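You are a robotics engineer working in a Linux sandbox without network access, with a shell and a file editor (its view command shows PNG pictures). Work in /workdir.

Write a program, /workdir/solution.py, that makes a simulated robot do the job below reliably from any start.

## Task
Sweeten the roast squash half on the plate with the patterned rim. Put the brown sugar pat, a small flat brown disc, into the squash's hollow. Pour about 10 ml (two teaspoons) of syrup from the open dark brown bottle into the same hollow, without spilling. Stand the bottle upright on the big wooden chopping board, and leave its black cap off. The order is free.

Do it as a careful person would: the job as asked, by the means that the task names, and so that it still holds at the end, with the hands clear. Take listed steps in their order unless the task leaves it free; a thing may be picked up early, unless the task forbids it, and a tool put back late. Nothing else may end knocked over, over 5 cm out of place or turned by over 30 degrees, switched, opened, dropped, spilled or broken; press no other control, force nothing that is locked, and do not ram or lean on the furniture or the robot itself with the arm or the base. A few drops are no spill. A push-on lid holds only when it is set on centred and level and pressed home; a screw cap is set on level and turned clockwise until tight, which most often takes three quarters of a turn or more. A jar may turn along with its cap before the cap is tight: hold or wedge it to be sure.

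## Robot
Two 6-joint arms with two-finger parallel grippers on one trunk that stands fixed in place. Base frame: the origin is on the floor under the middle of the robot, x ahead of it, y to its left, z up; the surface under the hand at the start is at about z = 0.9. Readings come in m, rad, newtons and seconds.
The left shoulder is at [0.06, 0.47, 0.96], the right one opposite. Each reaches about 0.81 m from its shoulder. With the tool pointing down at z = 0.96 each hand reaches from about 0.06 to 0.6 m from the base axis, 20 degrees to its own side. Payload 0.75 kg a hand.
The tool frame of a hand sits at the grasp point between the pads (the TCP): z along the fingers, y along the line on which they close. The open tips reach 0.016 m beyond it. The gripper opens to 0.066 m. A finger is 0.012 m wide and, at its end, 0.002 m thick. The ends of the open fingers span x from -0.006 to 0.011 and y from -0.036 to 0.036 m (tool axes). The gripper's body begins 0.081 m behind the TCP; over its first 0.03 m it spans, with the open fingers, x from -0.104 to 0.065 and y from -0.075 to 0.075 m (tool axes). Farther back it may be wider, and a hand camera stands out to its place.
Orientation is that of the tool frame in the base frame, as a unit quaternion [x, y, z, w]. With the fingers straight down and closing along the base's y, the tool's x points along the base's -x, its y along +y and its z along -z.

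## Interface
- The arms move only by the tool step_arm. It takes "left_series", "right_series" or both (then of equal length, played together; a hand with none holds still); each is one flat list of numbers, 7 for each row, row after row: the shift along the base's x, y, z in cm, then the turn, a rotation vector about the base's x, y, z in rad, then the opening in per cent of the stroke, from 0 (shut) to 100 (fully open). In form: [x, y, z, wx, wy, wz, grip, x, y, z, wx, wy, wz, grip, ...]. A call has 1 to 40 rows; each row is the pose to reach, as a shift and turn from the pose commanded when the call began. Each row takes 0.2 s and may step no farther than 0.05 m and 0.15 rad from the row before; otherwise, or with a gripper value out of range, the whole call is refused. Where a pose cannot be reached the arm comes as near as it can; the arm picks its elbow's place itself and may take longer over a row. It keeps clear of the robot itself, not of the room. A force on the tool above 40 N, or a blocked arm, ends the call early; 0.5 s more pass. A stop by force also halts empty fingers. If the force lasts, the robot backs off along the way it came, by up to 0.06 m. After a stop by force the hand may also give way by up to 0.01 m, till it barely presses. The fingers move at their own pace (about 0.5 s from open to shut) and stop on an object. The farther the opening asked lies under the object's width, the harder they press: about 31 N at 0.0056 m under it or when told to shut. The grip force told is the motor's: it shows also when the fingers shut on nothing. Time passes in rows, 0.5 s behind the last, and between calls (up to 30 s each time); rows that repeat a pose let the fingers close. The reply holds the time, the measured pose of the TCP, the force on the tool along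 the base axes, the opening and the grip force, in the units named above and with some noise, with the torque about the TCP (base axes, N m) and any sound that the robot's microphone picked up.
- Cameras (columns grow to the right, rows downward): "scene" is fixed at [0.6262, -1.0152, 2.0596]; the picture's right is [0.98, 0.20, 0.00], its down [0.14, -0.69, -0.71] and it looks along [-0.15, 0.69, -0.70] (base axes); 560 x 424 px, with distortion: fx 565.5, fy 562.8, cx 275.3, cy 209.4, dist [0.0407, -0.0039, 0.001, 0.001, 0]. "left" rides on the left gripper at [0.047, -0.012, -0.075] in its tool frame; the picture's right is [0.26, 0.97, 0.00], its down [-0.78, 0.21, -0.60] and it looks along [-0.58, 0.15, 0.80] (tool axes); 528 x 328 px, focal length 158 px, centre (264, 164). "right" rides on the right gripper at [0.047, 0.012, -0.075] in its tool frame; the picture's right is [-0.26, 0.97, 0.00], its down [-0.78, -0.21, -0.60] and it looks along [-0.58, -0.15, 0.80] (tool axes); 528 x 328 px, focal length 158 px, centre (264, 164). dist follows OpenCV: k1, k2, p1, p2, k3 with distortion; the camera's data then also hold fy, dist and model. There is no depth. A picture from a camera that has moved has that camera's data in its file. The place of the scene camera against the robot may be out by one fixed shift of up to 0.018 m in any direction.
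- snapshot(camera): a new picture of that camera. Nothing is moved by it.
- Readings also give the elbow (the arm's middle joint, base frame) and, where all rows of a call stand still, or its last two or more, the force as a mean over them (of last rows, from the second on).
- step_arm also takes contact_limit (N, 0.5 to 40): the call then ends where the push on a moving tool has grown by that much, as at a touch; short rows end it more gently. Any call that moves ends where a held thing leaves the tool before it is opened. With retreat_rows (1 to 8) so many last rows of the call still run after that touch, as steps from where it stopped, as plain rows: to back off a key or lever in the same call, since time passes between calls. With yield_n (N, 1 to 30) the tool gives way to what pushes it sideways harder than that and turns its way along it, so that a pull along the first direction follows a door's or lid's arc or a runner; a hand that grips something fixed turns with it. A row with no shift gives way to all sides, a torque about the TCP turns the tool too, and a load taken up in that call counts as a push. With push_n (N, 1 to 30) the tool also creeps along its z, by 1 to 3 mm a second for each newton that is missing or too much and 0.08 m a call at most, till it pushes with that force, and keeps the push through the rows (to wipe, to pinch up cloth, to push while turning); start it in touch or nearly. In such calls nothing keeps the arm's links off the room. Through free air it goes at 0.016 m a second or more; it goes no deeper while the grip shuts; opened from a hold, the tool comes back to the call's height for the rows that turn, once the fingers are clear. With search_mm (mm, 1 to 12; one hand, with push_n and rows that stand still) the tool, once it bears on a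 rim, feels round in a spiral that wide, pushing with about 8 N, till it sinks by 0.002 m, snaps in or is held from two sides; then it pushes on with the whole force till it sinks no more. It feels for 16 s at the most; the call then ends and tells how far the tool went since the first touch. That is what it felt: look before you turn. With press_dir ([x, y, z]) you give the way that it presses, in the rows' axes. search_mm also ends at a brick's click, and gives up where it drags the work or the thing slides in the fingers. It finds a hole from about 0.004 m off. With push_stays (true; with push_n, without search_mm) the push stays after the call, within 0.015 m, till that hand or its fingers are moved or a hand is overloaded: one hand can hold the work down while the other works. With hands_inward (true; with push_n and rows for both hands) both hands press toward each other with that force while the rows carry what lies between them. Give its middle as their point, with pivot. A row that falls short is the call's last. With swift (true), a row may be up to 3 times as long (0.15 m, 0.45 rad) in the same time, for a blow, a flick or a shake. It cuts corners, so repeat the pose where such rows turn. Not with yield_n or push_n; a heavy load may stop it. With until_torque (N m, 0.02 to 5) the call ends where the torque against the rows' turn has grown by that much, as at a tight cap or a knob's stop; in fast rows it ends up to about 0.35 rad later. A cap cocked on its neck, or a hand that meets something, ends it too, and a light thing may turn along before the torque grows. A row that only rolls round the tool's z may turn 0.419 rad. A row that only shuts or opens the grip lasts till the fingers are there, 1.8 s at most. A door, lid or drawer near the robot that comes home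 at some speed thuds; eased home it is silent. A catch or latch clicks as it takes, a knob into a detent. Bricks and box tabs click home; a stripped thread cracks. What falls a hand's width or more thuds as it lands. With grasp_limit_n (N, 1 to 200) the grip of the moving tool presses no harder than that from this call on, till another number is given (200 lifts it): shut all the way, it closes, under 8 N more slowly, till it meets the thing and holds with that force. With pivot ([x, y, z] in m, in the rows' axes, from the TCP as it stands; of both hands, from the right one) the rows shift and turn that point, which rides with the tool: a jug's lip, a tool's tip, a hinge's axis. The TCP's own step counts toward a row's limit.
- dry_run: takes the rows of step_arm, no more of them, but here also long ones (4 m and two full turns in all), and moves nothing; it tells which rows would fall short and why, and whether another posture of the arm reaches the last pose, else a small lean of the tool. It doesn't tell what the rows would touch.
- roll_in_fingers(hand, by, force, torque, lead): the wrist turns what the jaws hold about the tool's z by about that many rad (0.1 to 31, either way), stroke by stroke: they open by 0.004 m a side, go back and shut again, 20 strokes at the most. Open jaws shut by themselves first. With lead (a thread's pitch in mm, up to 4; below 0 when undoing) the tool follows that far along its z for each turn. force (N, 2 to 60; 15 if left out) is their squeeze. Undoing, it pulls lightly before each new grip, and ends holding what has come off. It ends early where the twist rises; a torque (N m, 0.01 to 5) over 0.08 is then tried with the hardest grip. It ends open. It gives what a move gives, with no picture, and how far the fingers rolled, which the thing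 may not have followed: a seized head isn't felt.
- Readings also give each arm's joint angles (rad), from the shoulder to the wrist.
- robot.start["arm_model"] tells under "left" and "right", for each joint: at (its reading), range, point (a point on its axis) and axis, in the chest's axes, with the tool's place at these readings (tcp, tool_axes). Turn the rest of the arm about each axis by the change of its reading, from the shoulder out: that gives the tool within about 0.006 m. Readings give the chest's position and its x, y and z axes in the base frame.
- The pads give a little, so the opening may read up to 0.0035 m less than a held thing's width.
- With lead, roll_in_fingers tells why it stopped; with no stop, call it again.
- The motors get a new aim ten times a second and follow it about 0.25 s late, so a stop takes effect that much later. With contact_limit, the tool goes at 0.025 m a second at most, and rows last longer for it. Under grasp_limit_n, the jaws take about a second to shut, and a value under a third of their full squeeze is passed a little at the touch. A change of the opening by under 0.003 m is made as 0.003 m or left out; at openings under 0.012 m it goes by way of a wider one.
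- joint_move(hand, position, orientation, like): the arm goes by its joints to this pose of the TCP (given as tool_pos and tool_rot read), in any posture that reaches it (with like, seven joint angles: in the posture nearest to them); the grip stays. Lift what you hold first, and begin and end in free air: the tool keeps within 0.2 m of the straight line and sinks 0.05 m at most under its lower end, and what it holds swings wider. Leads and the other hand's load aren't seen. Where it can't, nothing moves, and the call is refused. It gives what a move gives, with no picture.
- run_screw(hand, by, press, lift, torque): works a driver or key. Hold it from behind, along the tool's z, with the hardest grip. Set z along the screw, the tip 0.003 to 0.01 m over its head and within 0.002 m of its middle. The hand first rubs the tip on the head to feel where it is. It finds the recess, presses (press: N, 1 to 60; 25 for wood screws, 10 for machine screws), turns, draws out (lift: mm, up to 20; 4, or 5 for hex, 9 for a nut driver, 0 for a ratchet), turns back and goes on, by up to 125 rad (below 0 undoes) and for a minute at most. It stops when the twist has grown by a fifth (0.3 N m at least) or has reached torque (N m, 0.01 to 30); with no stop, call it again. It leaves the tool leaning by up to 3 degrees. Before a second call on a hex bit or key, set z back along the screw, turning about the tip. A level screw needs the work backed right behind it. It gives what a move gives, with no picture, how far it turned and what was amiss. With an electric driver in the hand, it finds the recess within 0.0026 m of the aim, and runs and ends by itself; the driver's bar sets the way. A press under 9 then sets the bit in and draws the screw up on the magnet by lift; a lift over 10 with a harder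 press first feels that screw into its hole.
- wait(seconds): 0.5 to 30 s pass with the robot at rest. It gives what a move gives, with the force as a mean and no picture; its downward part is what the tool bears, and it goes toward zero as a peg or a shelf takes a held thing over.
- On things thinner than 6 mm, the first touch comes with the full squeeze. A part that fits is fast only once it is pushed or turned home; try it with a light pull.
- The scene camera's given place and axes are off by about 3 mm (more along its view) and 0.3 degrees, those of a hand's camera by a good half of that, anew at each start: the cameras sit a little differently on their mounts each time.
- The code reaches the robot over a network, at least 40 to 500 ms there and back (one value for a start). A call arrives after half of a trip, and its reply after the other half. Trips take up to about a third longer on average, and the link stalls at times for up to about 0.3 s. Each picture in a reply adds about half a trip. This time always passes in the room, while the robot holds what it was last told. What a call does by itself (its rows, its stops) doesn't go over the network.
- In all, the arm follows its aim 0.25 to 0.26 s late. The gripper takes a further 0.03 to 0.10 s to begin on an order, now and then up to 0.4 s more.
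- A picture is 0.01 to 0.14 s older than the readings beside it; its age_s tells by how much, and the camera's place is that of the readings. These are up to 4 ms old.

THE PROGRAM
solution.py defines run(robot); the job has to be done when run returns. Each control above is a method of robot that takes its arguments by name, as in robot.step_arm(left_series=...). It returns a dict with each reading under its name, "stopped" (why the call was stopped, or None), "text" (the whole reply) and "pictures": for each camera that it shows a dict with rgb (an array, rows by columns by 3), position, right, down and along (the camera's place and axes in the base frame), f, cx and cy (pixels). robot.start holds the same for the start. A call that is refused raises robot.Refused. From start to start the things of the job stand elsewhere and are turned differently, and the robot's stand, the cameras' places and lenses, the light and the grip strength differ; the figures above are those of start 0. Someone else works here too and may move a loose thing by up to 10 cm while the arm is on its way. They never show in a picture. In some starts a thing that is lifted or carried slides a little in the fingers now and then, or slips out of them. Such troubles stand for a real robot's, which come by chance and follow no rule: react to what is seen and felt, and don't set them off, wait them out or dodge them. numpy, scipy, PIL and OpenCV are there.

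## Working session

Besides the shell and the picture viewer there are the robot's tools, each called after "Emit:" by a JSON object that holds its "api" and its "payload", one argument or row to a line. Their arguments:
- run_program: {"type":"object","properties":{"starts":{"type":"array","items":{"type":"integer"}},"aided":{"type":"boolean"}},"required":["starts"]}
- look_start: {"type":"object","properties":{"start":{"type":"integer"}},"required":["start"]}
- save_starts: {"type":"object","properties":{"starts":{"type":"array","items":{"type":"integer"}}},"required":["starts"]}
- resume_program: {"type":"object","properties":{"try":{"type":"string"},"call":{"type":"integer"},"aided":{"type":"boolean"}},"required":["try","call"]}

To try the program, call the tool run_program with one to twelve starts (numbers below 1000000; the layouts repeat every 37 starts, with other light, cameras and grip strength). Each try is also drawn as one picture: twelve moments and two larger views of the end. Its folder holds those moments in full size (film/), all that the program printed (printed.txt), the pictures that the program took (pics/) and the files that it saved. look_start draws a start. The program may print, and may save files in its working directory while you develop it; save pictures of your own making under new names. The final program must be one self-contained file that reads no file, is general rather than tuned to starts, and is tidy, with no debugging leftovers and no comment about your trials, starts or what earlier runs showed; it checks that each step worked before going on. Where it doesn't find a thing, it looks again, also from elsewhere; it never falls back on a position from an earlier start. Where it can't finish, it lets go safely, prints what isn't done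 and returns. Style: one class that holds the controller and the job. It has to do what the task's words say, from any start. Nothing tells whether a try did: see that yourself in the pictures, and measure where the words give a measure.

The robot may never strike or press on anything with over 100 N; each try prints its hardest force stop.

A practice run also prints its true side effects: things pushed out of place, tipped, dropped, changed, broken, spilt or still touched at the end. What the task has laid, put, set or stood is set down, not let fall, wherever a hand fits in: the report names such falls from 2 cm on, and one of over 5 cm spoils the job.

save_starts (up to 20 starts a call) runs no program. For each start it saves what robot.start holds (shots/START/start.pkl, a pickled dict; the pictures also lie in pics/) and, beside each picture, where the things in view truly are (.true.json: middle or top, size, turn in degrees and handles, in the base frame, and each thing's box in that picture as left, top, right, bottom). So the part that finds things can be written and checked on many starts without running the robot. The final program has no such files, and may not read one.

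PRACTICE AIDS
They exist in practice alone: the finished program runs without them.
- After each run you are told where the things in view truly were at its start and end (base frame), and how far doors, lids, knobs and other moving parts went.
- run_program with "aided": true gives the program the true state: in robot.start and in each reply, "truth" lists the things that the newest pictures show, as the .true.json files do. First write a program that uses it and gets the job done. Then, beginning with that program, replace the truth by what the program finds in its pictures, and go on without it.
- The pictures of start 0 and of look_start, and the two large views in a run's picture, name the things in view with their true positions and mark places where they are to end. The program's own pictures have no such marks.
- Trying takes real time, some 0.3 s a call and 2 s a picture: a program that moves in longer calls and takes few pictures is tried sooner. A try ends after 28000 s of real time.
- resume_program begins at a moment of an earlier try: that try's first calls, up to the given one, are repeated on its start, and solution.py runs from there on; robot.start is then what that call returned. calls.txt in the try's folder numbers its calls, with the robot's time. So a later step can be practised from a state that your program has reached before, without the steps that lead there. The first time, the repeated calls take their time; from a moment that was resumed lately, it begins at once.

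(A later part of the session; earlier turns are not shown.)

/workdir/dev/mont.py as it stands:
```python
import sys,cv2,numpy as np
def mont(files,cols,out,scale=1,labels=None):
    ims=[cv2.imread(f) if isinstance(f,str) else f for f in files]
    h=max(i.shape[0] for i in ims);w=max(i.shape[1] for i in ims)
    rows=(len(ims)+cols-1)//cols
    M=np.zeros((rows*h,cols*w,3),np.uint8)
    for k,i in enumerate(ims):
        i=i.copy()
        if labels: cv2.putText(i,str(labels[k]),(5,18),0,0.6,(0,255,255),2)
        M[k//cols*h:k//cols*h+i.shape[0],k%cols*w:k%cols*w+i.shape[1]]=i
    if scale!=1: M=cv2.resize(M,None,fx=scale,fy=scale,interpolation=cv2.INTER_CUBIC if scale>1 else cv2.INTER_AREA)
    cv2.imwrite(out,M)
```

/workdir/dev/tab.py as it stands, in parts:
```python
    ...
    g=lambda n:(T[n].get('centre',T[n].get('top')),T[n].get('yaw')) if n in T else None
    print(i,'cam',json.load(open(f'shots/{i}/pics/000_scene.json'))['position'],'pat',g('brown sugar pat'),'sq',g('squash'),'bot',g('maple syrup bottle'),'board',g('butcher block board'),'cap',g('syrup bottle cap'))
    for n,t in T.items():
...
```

```bash
cd /workdir; cat > dev/vis.py <<'E'
import numpy as np, cv2, pickle, json
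from scipy.spatial.transform import Rotation as Rot
from scipy.optimize import least_squares
MC={'left':np.array([0.047,-0.0124,-0.0755]),'right':np.array([0.047,0.0124,-0.0755])}
MR={'left':np.array([[0.2555,0.9668,0],[-0.7763,0.205,-0.596],[-0.5762,0.1525,0.803]]),'right':np.array([[-0.2555,0.9668,0],[-0.7763,-0.205,-0.596],[-0.5762,-0.1525,0.803]])}
def cam(pic):
    c=dict(pic); R=np.array([pic['right'],pic['down'],pic['along']]); u,_,v=np.linalg.svd(R); c['R']=u@v; c['C']=np.array(pic['position']); return c
def proj(c,P):
    q=(np.asarray(P)-c['C'])@c['R'].T; z=np.maximum(q[...,2],1e-3); x=q[...,0]/z; y=q[...,1]/z
    if c.get('dist') is not None:
        k1,k2,p1,p2,k3=c['dist']; r=x*x+y*y; g=1+r*(k1+r*(k2+r*k3))
        x,y=x*g+2*p1*x*y+p2*(r+2*x*x),y*g+p1*(r+2*y*y)+2*p2*x*y
    return np.stack([c['f']*x+c['cx']-0.5,c.get('fy',c['f'])*y+c['cy']-0.5],-1)
def samp(im,uv):
    uv=np.asarray(uv,np.float32); sh=uv.shape[:-1]; uv=uv.reshape(sh[0],-1,2)
    o=cv2.remap(im,uv[...,0],uv[...,1],cv2.INTER_LINEAR,borderMode=cv2.BORDER_REPLICATE); return o.reshape(sh+im.shape[2:])
def fmask(h,shape=(328,528)):
    m=np.zeros(shape,np.uint8)
    for P in [[(0,100),(75,116),(214,110),(215,130),(95,328),(0,328)],[(308,152),(315,138),(430,195),(490,205),(528,240),(528,328),(345,328)]]:
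        P=np.array(P); 
        if h=='right': P[:,0]=527-P[:,0]
        cv2.fillPoly(m,[P],1)
    return cv2.dilate(m,np.ones((11,11)))
def moved(c,x,piv):
    Q=Rot.from_rotvec(x[3:6]).as_matrix(); d=dict(c); d['C']=piv+Q@(c['C']-piv)+x[:3]; d['R']=c['R']@Q.T; return d
def tool(c,h):
    Q=c['R'].T@MR[h]; return c['C']-Q@MC[h],Q
def search(F,uv,n,pol,reach):
    s=np.arange(-reach-1,reach+1.01,0.5); v=samp(F,uv[:,None]+s[None,:,None]*n[:,None])
    g=(v[:,4:]-v[:,:-4])*pol[:,None]; g=np.where(pol[:,None]==0,abs(v[:,4:]-v[:,:-4]),g); s=s[2:-2]
    k=np.clip(np.argmax(g*np.exp(-0.3*(s/reach)**2),1),1,len(s)-2); i=np.arange(len(k))
    a,b,c=g[i,k-1],g[i,k],g[i,k+1]; d=np.clip(0.5*(a-c)/np.minimum(a-2*b+c,-1e-6),-1,1)
    return s[k]+0.5*d,b
def circ(o,r,n=120):
    a=np.arange(n)*2*np.pi/n; return np.asarray(o)+r*np.c_[np.cos(a),np.sin(a),0*a]
def normals(uv,uv2):
    t=np.roll(uv,-1,0)-np.roll(uv,1,0); n=np.c_[t[:,1],-t[:,0]]; n/=np.linalg.norm(n,axis=1)[:,None]+1e-9
    return n*np.sign(((uv2-uv)*n).sum(1))[:,None]
def ok(uv,mask):
    h,w=mask.shape; i=(uv[:,0]>3)&(uv[:,0]<w-4)&(uv[:,1]>3)&(uv[:,1]<h-4)
    return i&(mask[np.clip(uv[:,1],0,h-1).astype(int),np.clip(uv[:,0],0,w-1).astype(int)]==0)
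def draw(rgb,pts,k=3):
    im=cv2.resize(rgb[:,:,::-1],None,fx=k,fy=k,interpolation=cv2.INTER_CUBIC)
    for P,col in pts:
        for u,v in P:
            if abs(u)<3000 and abs(v)<3000: cv2.circle(im,(int(round((u+0.5)*k-0.5)),int(round((v+0.5)*k-0.5))),1,col,-1)
    return im
E
cat > dev/platecal.py <<'E'
import sys; sys.path.insert(0,'dev')
from vis import *
from mont import mont
views=[]
for run in ['003_start0','003_start1']:
    for l in pickle.load(open(f'runs/{run}/log.pkl','rb')):
        if l['tag'] in('r0','r1','r2','r5','l0'): views.append((run+l['tag'],l['cam'],cam(l['pic']),np.array([0.41,-0.1,0])))
for l in pickle.load(open(f'runs/004_start0/log.pkl','rb')):
    if l['tag']=='ref': views.append(('ref',l['cam'],cam(l['pic']),np.array([0.41,-0.1,0])))
for i in range(20):
    s=pickle.load(open(f'shots/{i}/start.pkl','rb')); T={t['name']:t for t in json.load(open(f'shots/{i}/pics/000_scene.true.json'))['things']}
    o=np.array(T['patterned plate']['centre'])*[1,1,0]
    if i not in(14,): views.append((f's{i}','scene',cam(s['pictures']['scene']),o))
    if i not in (2,12,16): views.append((f'r{i}','right',cam(s['pictures']['right']),o))
G=np.array([0.108,0.919,0.150,0.926])
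X=[np.zeros(6) for v in views]
def rings(G,o): return [(o+[0,0,G[1]],G[0],-1),(o+[0,0,G[3]],G[2],1)]
def prior(h): return np.r_[[0.012]*3,[0.005 if h=='scene' else 0.06]*3]
for it,reach in enumerate([12,8,5,3,2,2,2]):
    obs=[]
    for k,(n,h,c,o) in enumerate(views):
        F=cv2.GaussianBlur(c['rgb'].min(2).astype(np.float32),(0,0),0.5+reach/8); mask=np.zeros(F.shape) if h=='scene' else fmask(h)
        piv=c['C'] if h=='scene' else tool(c,h)[0]; d=moved(c,X[k],piv); ob=[]
        for j,(oo,r,pol) in enumerate(rings(G,o)):
            uv=proj(d,circ(oo,r)); N=normals(uv,proj(d,circ(oo,r+1e-3))); off,st=search(F,uv,N,np.full(len(uv),pol),reach if h!='scene' else min(reach,7))
            v=ok(uv,mask)&(st>15); ob.append((v,(uv+off[:,None]*N)[v],N[v]))
        obs.append((piv,ob))
    def res(x,G,k):
        n,h,c,o=views[k]; piv,ob=obs[k]; d=moved(c,x,piv)
        r=np.concatenate([((proj(d,circ(oo,r)[v])-t)*N).sum(1) for (oo,r,pol),(v,t,N) in zip(rings(G,o),ob)]); sc=reach/5
        return np.r_[np.sign(r)*np.sqrt(np.log1p((r/sc)**2))*0.5,x/prior(h)]
    for k in range(len(views)): X[k]=least_squares(res,X[k],args=(G,k),x_scale=0.01).x
    if it>=2:
        from scipy.sparse import lil_matrix
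        def allres(p): 
            g=np.r_[p[:3],0.926]; return np.concatenate([res(p[3+6*k:9+6*k],g,k) for k in range(len(views))])
        ln=[len(res(X[k],G,k)) for k in range(len(views))]; S=lil_matrix((sum(ln),3+6*len(views))); S[:,:3]=1; a=0
        for k,l in enumerate(ln): S[a:a+l,3+6*k:9+6*k]=1; a+=l
        p=least_squares(allres,np.r_[G[:3],np.concatenate(X)],jac_sparsity=S,x_scale=0.01,max_nfev=15).x; G[:3]=p[:3]; X=list(p[3:].reshape(-1,6))
    print(reach,G.round(5))
ims=[]
for k,(n,h,c,o) in enumerate(views):
    print(n,(X[k][:3]*1e3).round(1),np.degrees(X[k][3:]).round(1),round(np.median(abs(res(X[k],G,k))),3))
    d=moved(c,X[k],obs[k][0])
    if k<6: ims.append(draw(c['rgb'],[(proj(d,circ(oo,r)),(0,255,0)) for oo,r,_ in rings(G,o)]+[(proj(d,circ(o+[0,0,0.919],0.016,40)),(255,255,0)),(proj(d,circ(o+[0,0,0.926],0.153)),(255,0,0))],3)[:600,300:1150])
mont(ims,2,'dev/m0.png')
pickle.dump([(n,h,moved(c,X[k],obs[k][0]),o) for k,(n,h,c,o) in enumerate(views)],open('dev/views.pkl','wb'))
E
python3 dev/platecal.py
```

```text
12 [0.108 0.919 0.15  0.926]
8 [0.108 0.919 0.15  0.926]
5 [0.11451 0.91755 0.14949 0.926  ]
3 [0.11458 0.91763 0.14972 0.926  ]
2 [0.11457 0.9177  0.14983 0.926  ]
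2 [0.11457 0.91769 0.14983 0.926  ]
2 [0.11457 0.9177  0.14984 0.926  ]
003_start0l0 [-1.2  0.1 -0.5] [-2.3  0.8 -0.7] 0.211
003_start0r0 [-0.8 -4.7  0.3] [ 2.   1.4 -0.3] 0.23
003_start0r1 [-1.9 -4.9  0.2] [2.3 0.9 0. ] 0.223
003_start0r2 [-2.1 -4.7  0.2] [2.3 0.8 0. ] 0.234
003_start0r5 [-0.1 -3.4 -1.1] [ 2.   1.3 -0.5] 0.261
003_start1l0 [-2.1  0.4  0.9] [ 1.  -1.5 -1.2] 0.184
003_start1r0 [-5.8  1.6  0.7] [4.3 2.4 0.5] 0.204
003_start1r1 [-4.7 -0.5  0.7] [4.6 2.3 0. ] 0.23
003_start1r2 [-4.9 -1.1  1.3] [ 4.7  2.3 -0.2] 0.244
003_start1r5 [-6.   1.3 -1. ] [4.5 2.5 1.1] 0.174
ref [ 2.4 -2.6  0. ] [ 1.6  1.8 -0.3] 0.254
s0 [-1.6 -9.3 -9.4] [-0.   0.1  0. ] 0.231
r0 [-1.7 -3.4  1.5] [ 1.3  1.7 -0.7] 0.165
s1 [ 8.9 -0.5 -7. ] [ 0.3  0.2 -0.1] 0.204
r1 [-5.9  3.6  0.6] [3.7 2.9 0.9] 0.175
s2 [ 2.6  4.3 -1.6] [ 0.1  0.  -0. ] 0.21
s3 [-5.4  0.1 -2.4] [0.  0.1 0. ] 0.204
r3 [ 4.  -3.   4.5] [-0.1  2.5 -0.5] 0.2
s4 [ 6.  -6.8 -4.1] [-0.1 -0.  -0. ] 0.222
r4 [-7.8  2.4  3.4] [3.4 3.2 0. ] 0.188
s5 [-0.8 -4.6 -0.2] [0.  0.1 0. ] 0.203
r5 [ 0.2 -4.5 -1.6] [ 0.6 -0.8 -0.9] 0.159
s6 [-6.6  3.4 -9.6] [0.1 0.1 0. ] 0.229
r6 [ 2.6 -3.7  1. ] [-1.6 -1.1 -0.7] 0.193
s7 [ 7.  -7.1 -2. ] [-0.1  0.  -0. ] 0.243
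r7 [ 1.5 -5.  -0.3] [-0.1  0.5 -1. ] 0.186
s8 [  2.5 -10.1  -7.8] [ 0.2 -0.1  0. ] 0.251
r8 [ 1.7  3.  -1.4] [-2.4 -1.2  0.5] 0.189
s9 [ 6.  -7.8 -3.4] [ 0.2  0.  -0. ] 0.254
r9 [-1.7  0.6 -0.7] [-0.9 -1.3  0.1] 0.167
s10 [ 7.4  5.9 -1.4] [ 0.2 -0.1 -0.1] 0.292
r10 [ 2.7  1.8 -4. ] [-2.7 -2.8  0.3] 0.179
s11 [ 3.4 -7.7 -6.4] [ 0. -0.  0.] 0.191
r11 [-1.4  1.4 -4.1] [ 0.6 -2.7  0.3] 0.144
s12 [-7.  -4.1 -4.9] [-0.1  0.   0. ] 0.176
s13 [ 7.1 -8.9  1.6] [-0.  0.  0.] 0.237
r13 [-0.7  1.3  1.5] [-0.5 -1.4  0.3] 0.18
r14 [ 1.6 -7.8  2. ] [-1.   3.7 -1.6] 0.2
s15 [ 1.   1.3 -5. ] [-0.   0.1 -0. ] 0.232
r15 [-2.8 10.3 -5.7] [ 1.  -1.7  2.1] 0.199
s16 [ 8.2 -4.  -1.7] [ 0.1 -0.  -0.1] 0.293
s17 [-2.4 -4.5  0.2] [ 0.1 -0.   0. ] 0.22
r17 [ 4.5  2.2 -2.7] [-0.1 -2.2 -0.1] 0.246
s18 [-1.6  8.4 -6.9] [0.2 0.  0. ] 0.204
r18 [ 2.2 -5.  -0.9] [-1.2  0.2 -1. ] 0.186
s19 [ -8.    0.  -11.9] [0.1 0.1 0.1] 0.177
r19 [ 0.3  2.3 -1.1] [1.5 0.9 0.4] 0.189
```

View /workdir/dev/m0.png

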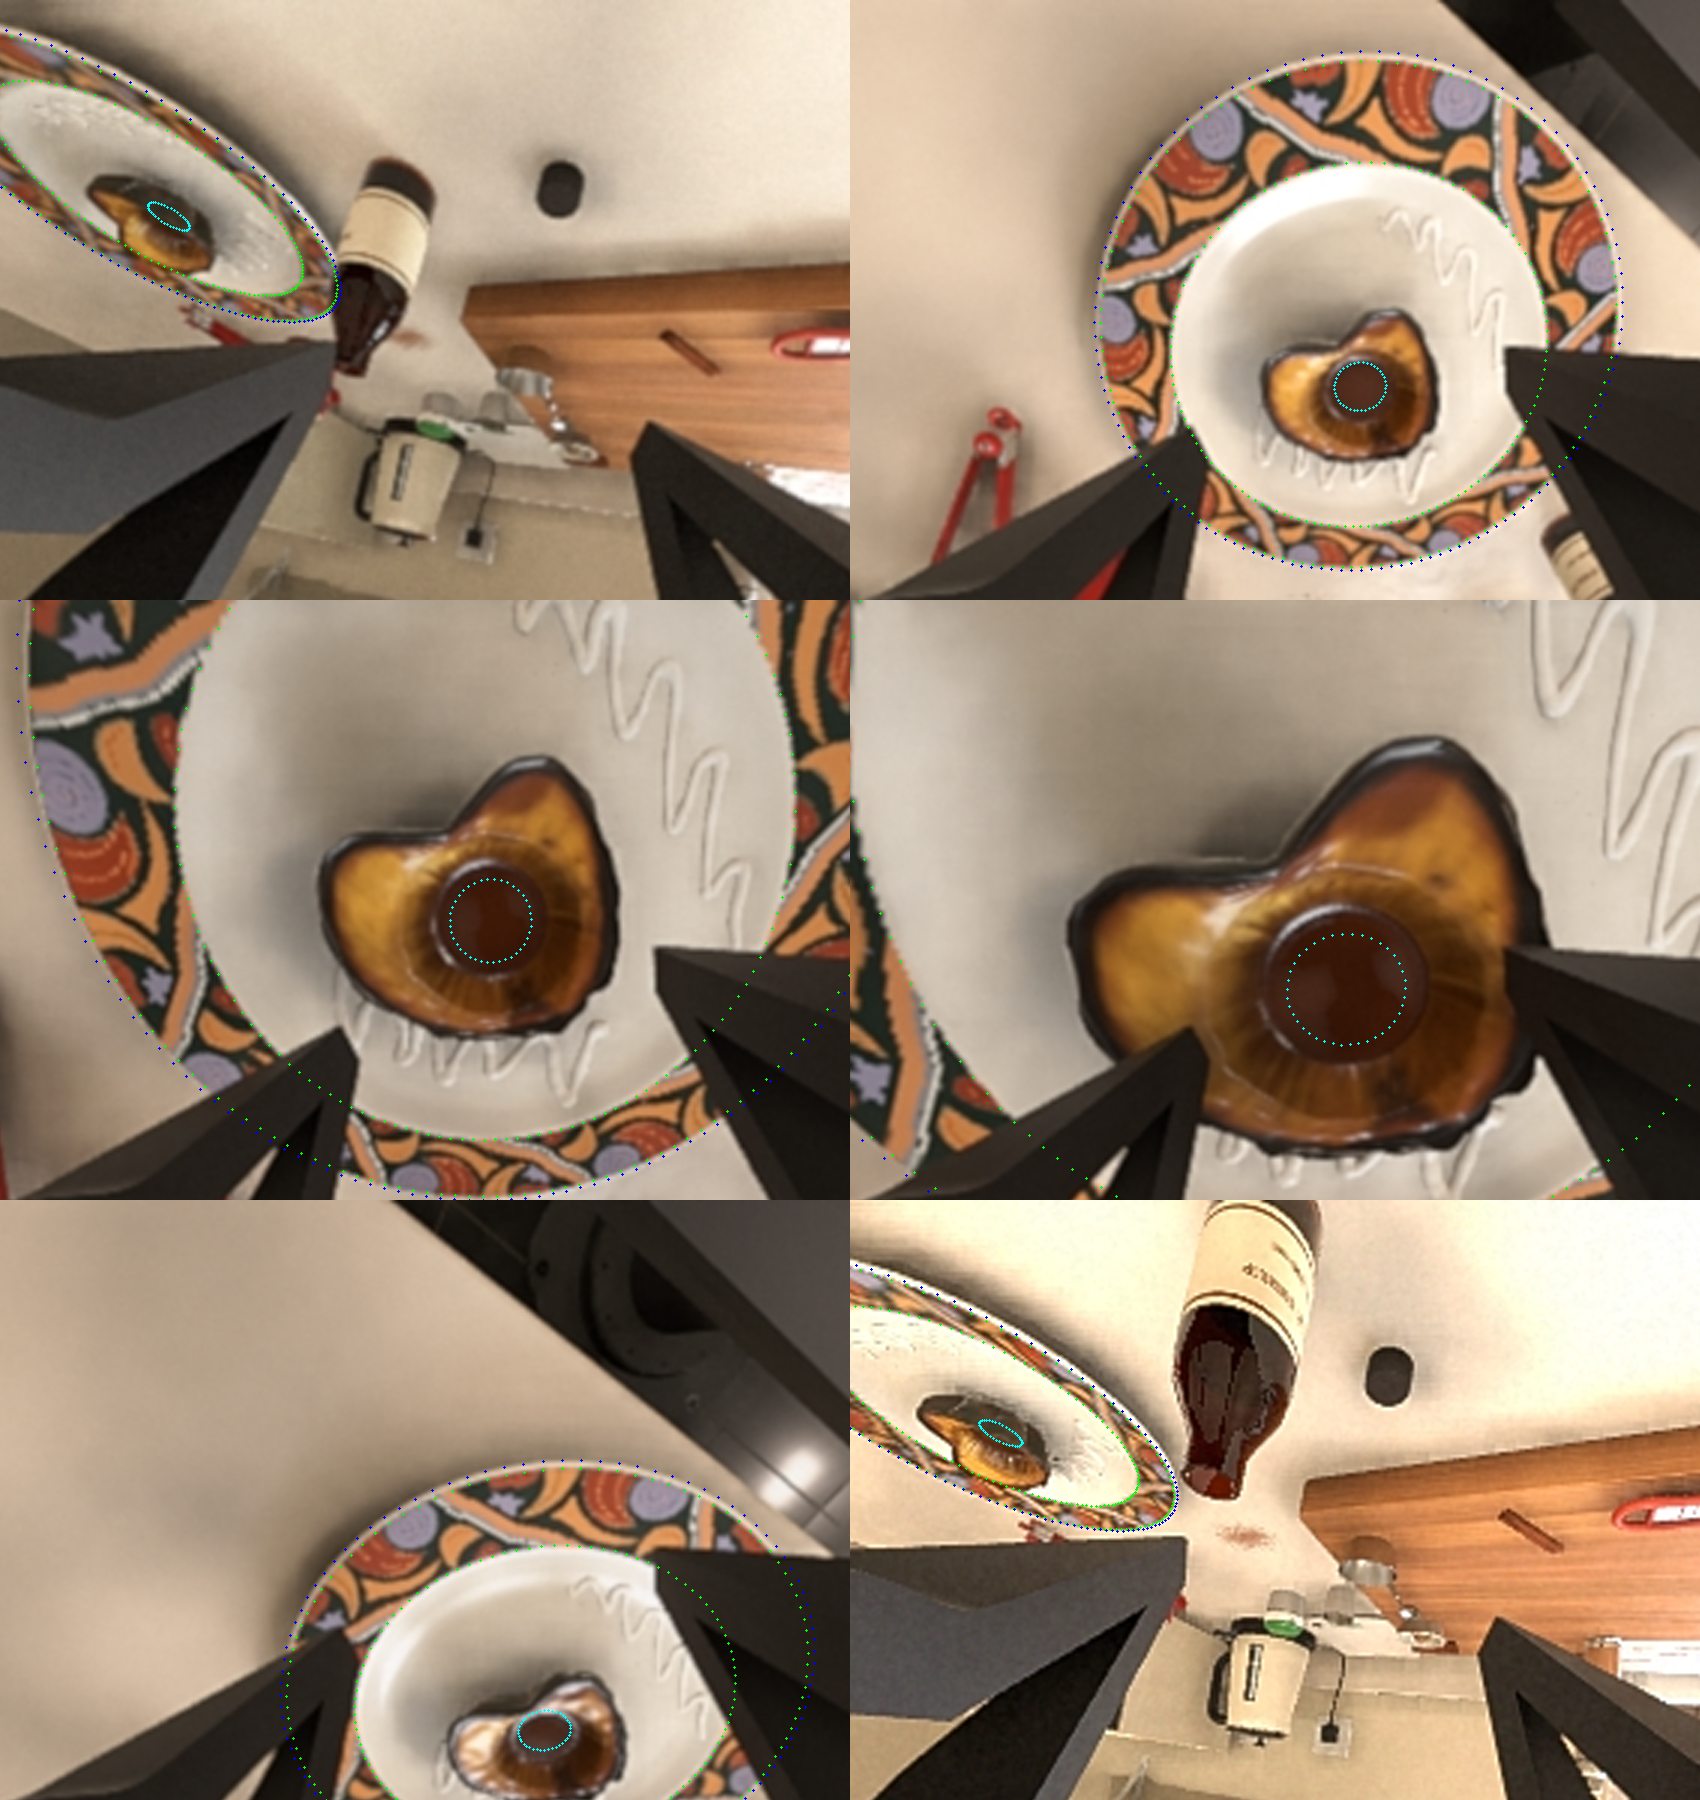

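```bash
cd /workdir; cat > dev/botcal.py <<'E'
import sys; sys.path.insert(0,'dev')
from vis import *
from mont import mont
V=pickle.load(open('dev/views.pkl','rb')); ims=[]
for n,h,c,o in V:
    if n in('s1','s8','s9','s19','s18'):
        i=int(n[1:]); T={t['name']:t for t in json.load(open(f'shots/{i}/pics/000_scene.true.json'))['things']}; b=np.array(T['maple syrup bottle']['centre']); b[2]=0.9
    elif n=='003_start0l0': b=np.array([0.435,0.129,0.9])
    else: continue
    u=c['C']-b;u[2]=0;u/=np.linalg.norm(u); s=np.array([-u[1],u[0],0])
    a,z=np.meshgrid(np.arange(-0.035,0.035,0.00025),np.arange(0.17,-0.02,-0.00025))
    P=b+a[...,None]*s+z[...,None]*[0,0,1.]
    im=samp(c['rgb'],proj(c,P))[:,:,::-1].copy()
    P2=P+np.sqrt(np.maximum(0.028**2-a**2,0))[...,None]*u
    im2=samp(c['rgb'],proj(c,P2))[:,:,::-1].copy()
    for I in (im,im2):
        for zz in range(0,160,10): y=int((170-zz)*4); cv2.line(I,(0,y),(12,y),(0,255,0)); cv2.putText(I,str(zz),(12,y+4),0,0.35,(0,160,0))
        for aa in range(-30,31,10): x=(aa+35)*4; cv2.line(I,(x,0),(x,60),(0,255,0))
    ims.append((im,im2))
mont([i[0] for i in ims]+[i[1] for i in ims],6,'dev/m0.png')
E
python3 dev/botcal.py
```

```text
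(no output)
```

View /workdir/dev/m0.png

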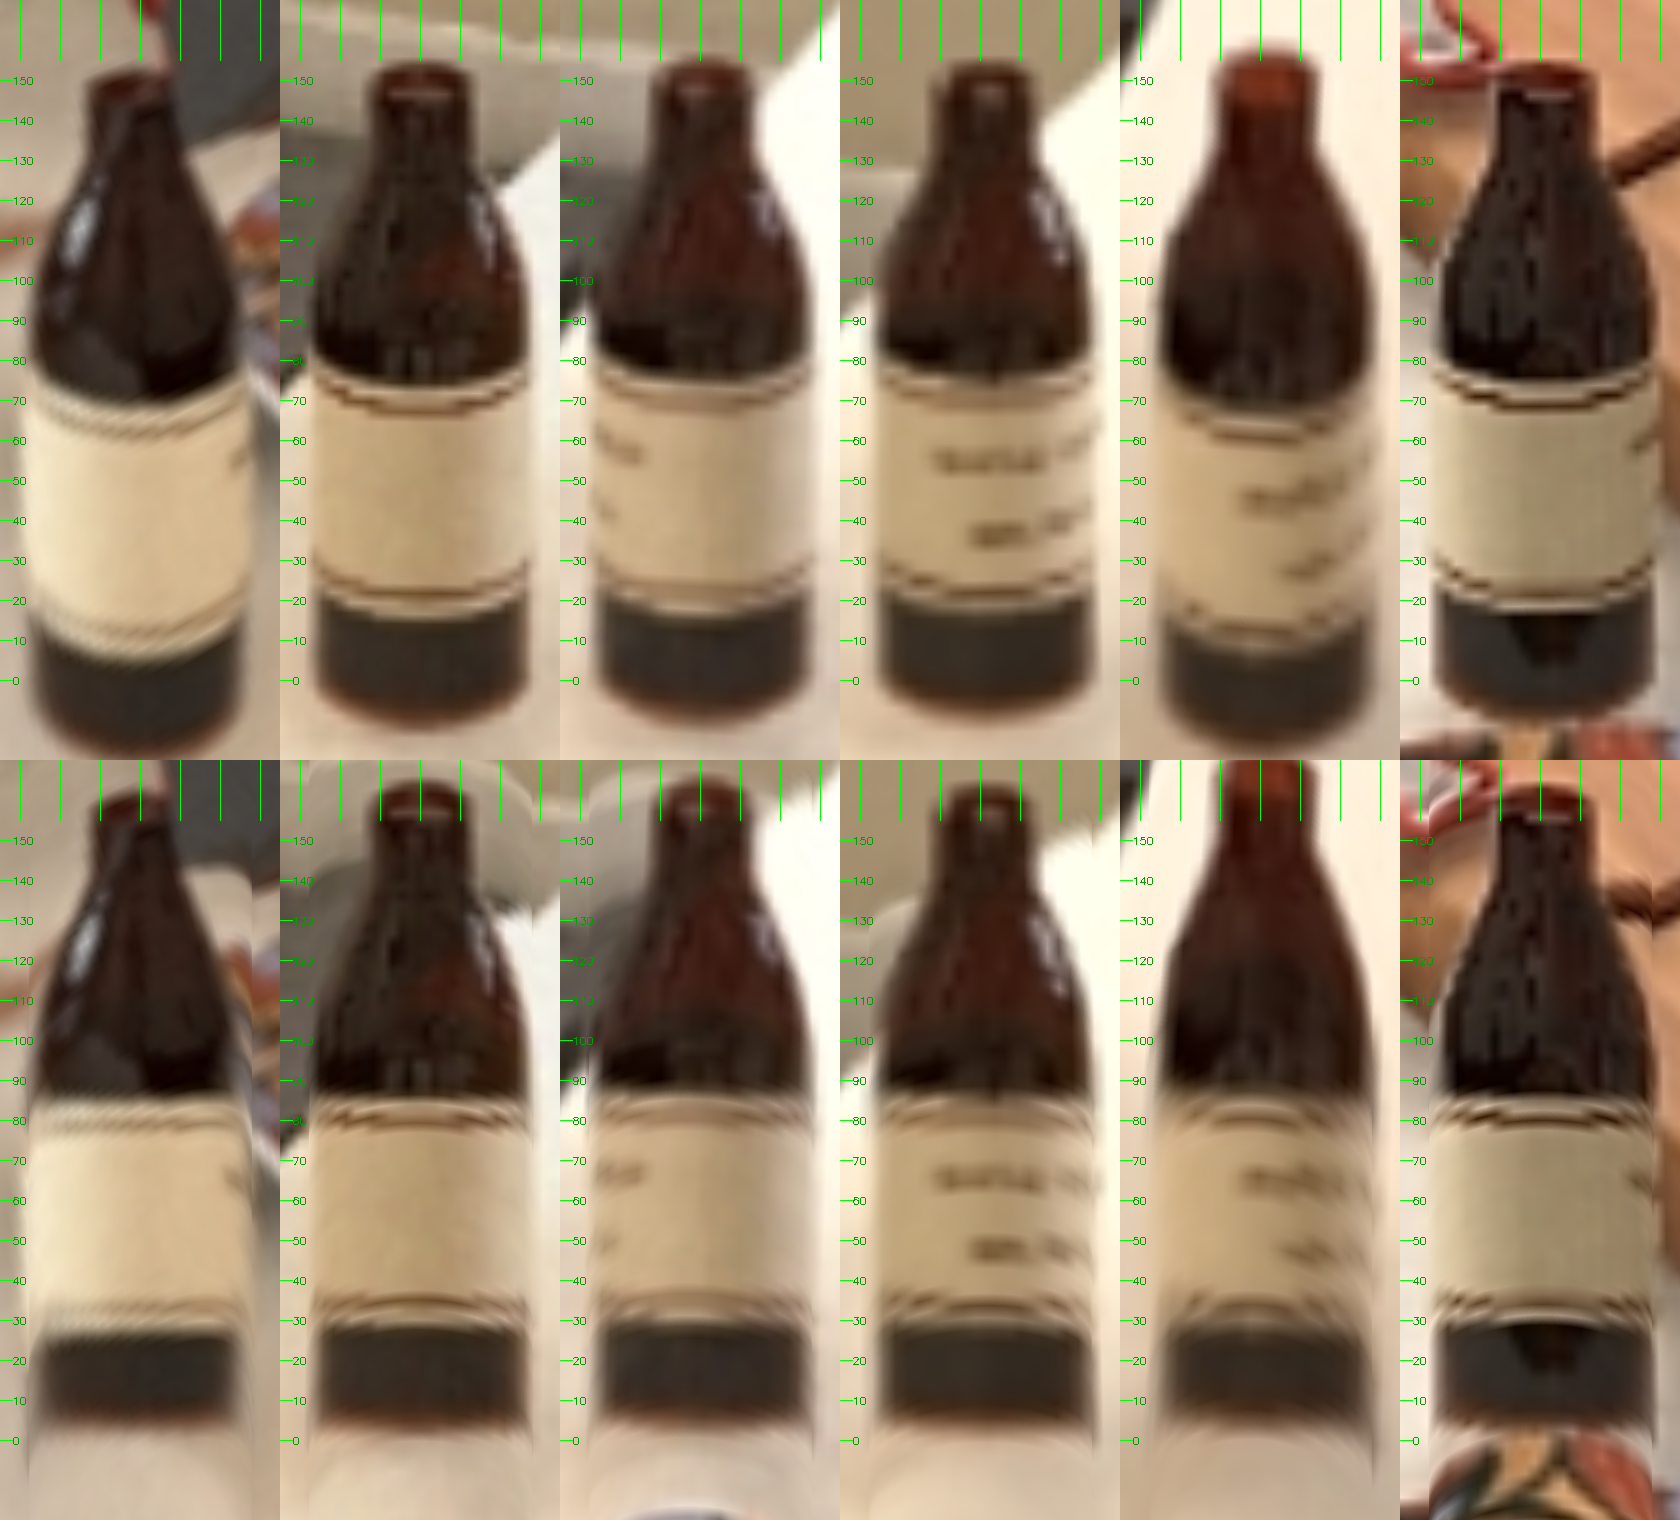

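```bash
cd /workdir; cat > dev/fing.py <<'E'
import sys; sys.path.insert(0,'dev')
from vis import *
from mont import mont
L={l['tag']:l for l in pickle.load(open('runs/004_start0/log.pkl','rb'))}
# finger as two convex pieces: (x, outward from the inner face, z)
tip=np.array([[0.0,0,0.0165],[0.009,0,0.0165],[0.009,0.002,0.0165],[0.0,0.002,0.0165],[-0.014,0,-0.055],[0.018,0,-0.06],[0.014,0.026,-0.03],[-0.008,0.026,-0.03]])
base=np.array([[0.014,0.024,-0.028],[-0.012,0.024,-0.028],[0.015,0.038,-0.032],[-0.014,0.04,-0.032],[0.017,0.043,-0.06],[-0.02,0.045,-0.055],[-0.02,0,-0.055],[0.018,0,-0.07],[-0.03,0.045,-0.08],[-0.03,0,-0.08]])
ims=[]
for t in ['l4','l5','l86','ref']:
    l=L[t]; h=l['cam']; w=l['last'][h+'_gripper_width']; c=dict(R=MR[h],C=MC[h],f=157.6,cx=264,cy=164)
    im=cv2.resize((255*(l['pic']['rgb'][:,:,::-1]/255.)**0.6).astype(np.uint8),None,fx=1.6,fy=1.6)
    for s in(-1,1):
        for P in(tip,base):
            Q=P.copy();Q[:,1]=s*(w/2+Q[:,1]); uv=proj(c,Q)*1.6
            cv2.polylines(im,[cv2.convexHull(uv.astype(np.int32))],True,(0,255,0))
    ims.append(im)
mont(ims,2,'dev/m0.png')
E
python3 dev/fing.py
```

```text
(no output)
```

View /workdir/dev/m0.png

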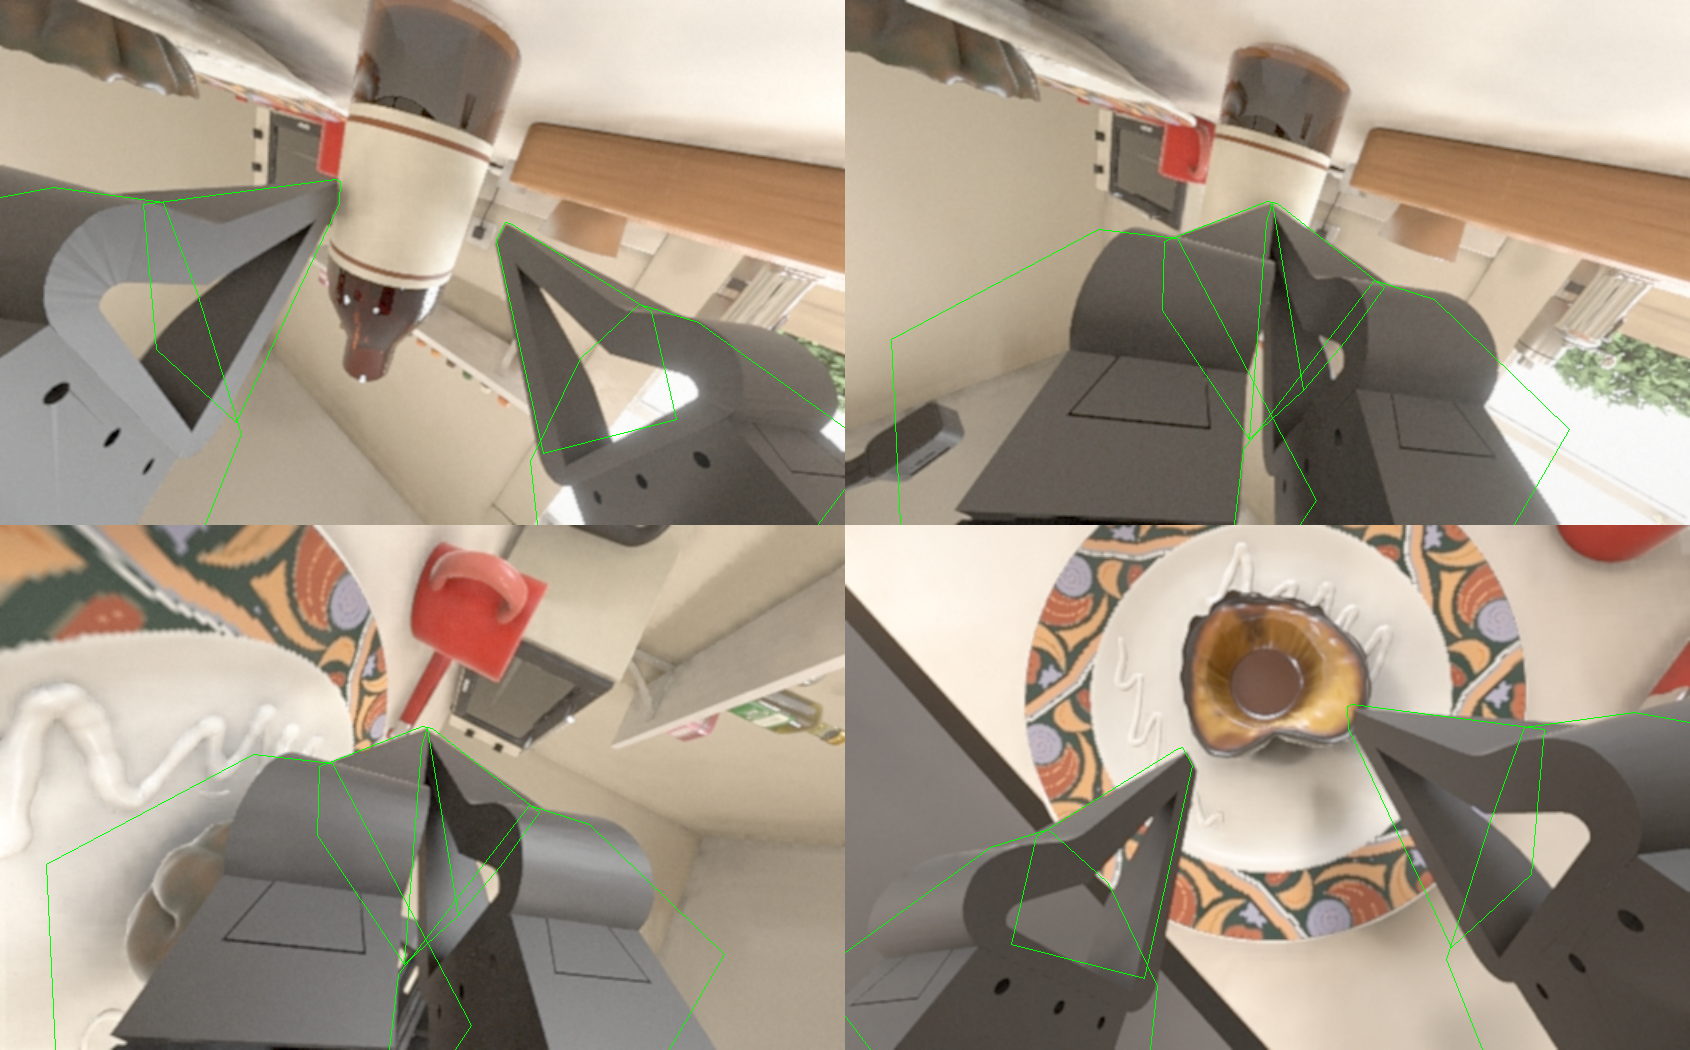

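```bash
cd /workdir; cat > dev/fingcal.py <<'E'
import sys; sys.path.insert(0,'dev')
from vis import *
from mont import mont
# edges of the finger ends: (x, outward, z) pairs
Ed=np.array([[[0.009,0.002,0.0165],[0.014,0.026,-0.03]],[[0.009,0,0.0165],[0.0,0,0.0165]],[[0.0,0,0.0165],[-0.014,0,-0.055]]])
def pts(Ed,w):
    P=[];N=[];I=[]
    for s in(-1,1):
        for j,((a,b),ts) in enumerate(zip(Ed,[np.linspace(0.06,0.5,12),np.linspace(0.25,0.75,6),np.linspace(0.06,0.6,12)])):
            a=np.array([a[0],s*(w/2+a[1]),a[2]]);b=np.array([b[0],s*(w/2+b[1]),b[2]])
            for t in ts: P.append(a+(b-a)*t);N.append(b-a);I.append([s,j])
    return np.array(P),np.array(N),np.array(I)
pics=[]
for i in range(20):
    s=pickle.load(open(f'shots/{i}/start.pkl','rb'))
    for h in('left','right'): pics.append((i,h,s['pictures'][h]['rgb'],s[h+'_gripper_width']))
def obs(k,x,Ed,reach):
    i,h,rgb,w=pics[k]; c=dict(R=MR[h],C=MC[h]+x,f=157.6,cx=264,cy=164); P,T,I=pts(Ed,w)
    m=np.cross(P-c['C'],T); inside=np.c_[np.full(len(P),0.003),I[:,0]*(w/2+0.004),np.full(len(P),-0.0)]
    m*=np.sign(((P-inside)*m).sum(1))[:,None]; n=m@c['R'][:2].T; n/=np.linalg.norm(n,axis=1)[:,None]
    uv=proj(c,P); F=cv2.GaussianBlur(rgb.max(2).astype(np.float32),(0,0),0.7); off,st=search(F,uv,n,np.ones(len(P)),reach)
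    return uv+off[:,None]*n,n,st>20
def res(x,Ed,k,o,sc):
    i,h,rgb,w=pics[k]; c=dict(R=MR[h],C=MC[h]+x,f=157.6,cx=264,cy=164); r=((proj(c,pts(Ed,w)[0])-o[0])*o[1]).sum(1)*o[2]
    return np.r_[np.sign(r)*np.sqrt(np.log1p((r/sc)**2)),x/0.002]
X=np.zeros((40,3))
def mk(g):
    E=Ed.copy(); E[0,0,0]=g[0];E[0,1,0]=g[1];E[1,:,2]=g[2];E[2,0,0]=g[3];E[2,1,0]=g[4];E[2,1,1]=g[5];E[0,0,1]=g[6];E[0,1,1]=g[7];E[2,0,1]=g[8]; return E
g=np.array([0.009,0.014,0.0165,0,-0.014,0,0.002,0.026,0])
for reach in[7,5,3,2,2,2]:
    O=[obs(k,X[k],mk(g),reach) for k in range(40)]
    for rep in range(3):
        for k in range(40): X[k]=least_squares(res,X[k],args=(mk(g),k,O[k],reach/4),x_scale=1e-3).x
        X-=X.mean(0)
        g=least_squares(lambda g:np.concatenate([res(X[k],mk(g),k,O[k],reach/4) for k in range(40)]),g,x_scale=1e-3,max_nfev=5).x
    print(reach,g.round(4),X.std(0).round(4),X[::2].mean(0).round(4),X[1::2].mean(0).round(4))
print((X*1e3).round(1)[:8]); print([round(np.median(abs(res(X[k],mk(g),k,O[k],1))),2) for k in range(40)]); print(mk(g).round(4).tolist())
ims=[]
for k in range(4):
    i,h,rgb,w=pics[k]; c=dict(R=MR[h],C=MC[h]+X[k],f=157.6,cx=264,cy=164); ims.append(draw(rgb,[(proj(c,pts(mk(g),w)[0]),(0,255,0))])[280:720,400:1200])
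mont(ims,2,'dev/m0.png')
E
python3 dev/fingcal.py
```

```text
7 [ 0.0079  0.0181  0.0158  0.0006 -0.0231  0.0048  0.0024  0.0208 -0.001 ] [0.0016 0.001  0.0015] [-0.      0.0001 -0.0002] [ 0.     -0.0001  0.0002]
5 [ 0.0079  0.0176  0.0157  0.0002 -0.0255  0.0063  0.0025  0.0217 -0.0008] [0.0016 0.0011 0.0016] [-0.      0.     -0.0002] [ 0.     -0.      0.0002]
3 [ 0.0078  0.0175  0.0157 -0.0004 -0.0259  0.0064  0.0029  0.0218 -0.0005] [0.0016 0.0011 0.0017] [-0.     -0.     -0.0001] [0.     0.     0.0001]
2 [ 0.0078  0.0175  0.0157 -0.0005 -0.0261  0.0065  0.0028  0.0221 -0.0004] [0.0017 0.0011 0.0017] [-0.     -0.0001 -0.0001] [0.     0.0001 0.0001]
2 [ 0.0078  0.0175  0.0157 -0.0005 -0.0262  0.0066  0.0029  0.0222 -0.0004] [0.0017 0.0011 0.0018] [-0.     -0.0001 -0.0001] [0.     0.0001 0.0001]
2 [ 0.0078  0.0175  0.0157 -0.0005 -0.0262  0.0066  0.0029  0.0221 -0.0004] [0.0017 0.0011 0.0018] [-0.     -0.0001 -0.0001] [0.     0.0001 0.0001]
[[-0.6  0.5  0.9]
 [ 0.8 -1.7  0.8]
 [-0.8  0.5 -1. ]
 [ 0.1  0.8  0.9]
 [ 0.8 -0.3 -0.5]
 [ 2.1 -0.2 -1.4]
 [-0.9  1.2 -0.4]
 [-1.6  1.4 -1.9]]
[np.float64(0.21), np.float64(0.27), np.float64(0.27), np.float64(0.27), np.float64(0.26), np.float64(0.2), np.float64(0.23), np.float64(0.29), np.float64(0.27), np.float64(0.26), np.float64(0.24), np.float64(0.25), np.float64(0.22), np.float64(0.28), np.float64(0.21), np.float64(0.17), np.float64(0.32), np.float64(0.24), np.float64(0.27), np.float64(0.32), np.float64(0.22), np.float64(0.26), np.float64(0.16), np.float64(0.27), np.float64(0.2), np.float64(0.25), np.float64(0.21), np.float64(0.22), np.float64(0.21), np.float64(0.29), np.float64(0.26), np.float64(0.34), np.float64(0.24), np.float64(0.27), np.float64(0.26), np.float64(0.19), np.float64(0.25), np.float64(0.22), np.float64(0.26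), np.float64(0.2)]
[[[0.0078, 0.0029, 0.0165], [0.0175, 0.0221, -0.03]], [[0.009, 0.0, 0.0157], [0.0, 0.0, 0.0157]], [[-0.0005, -0.0004, 0.0165], [-0.0262, 0.0066, -0.055]]]
```

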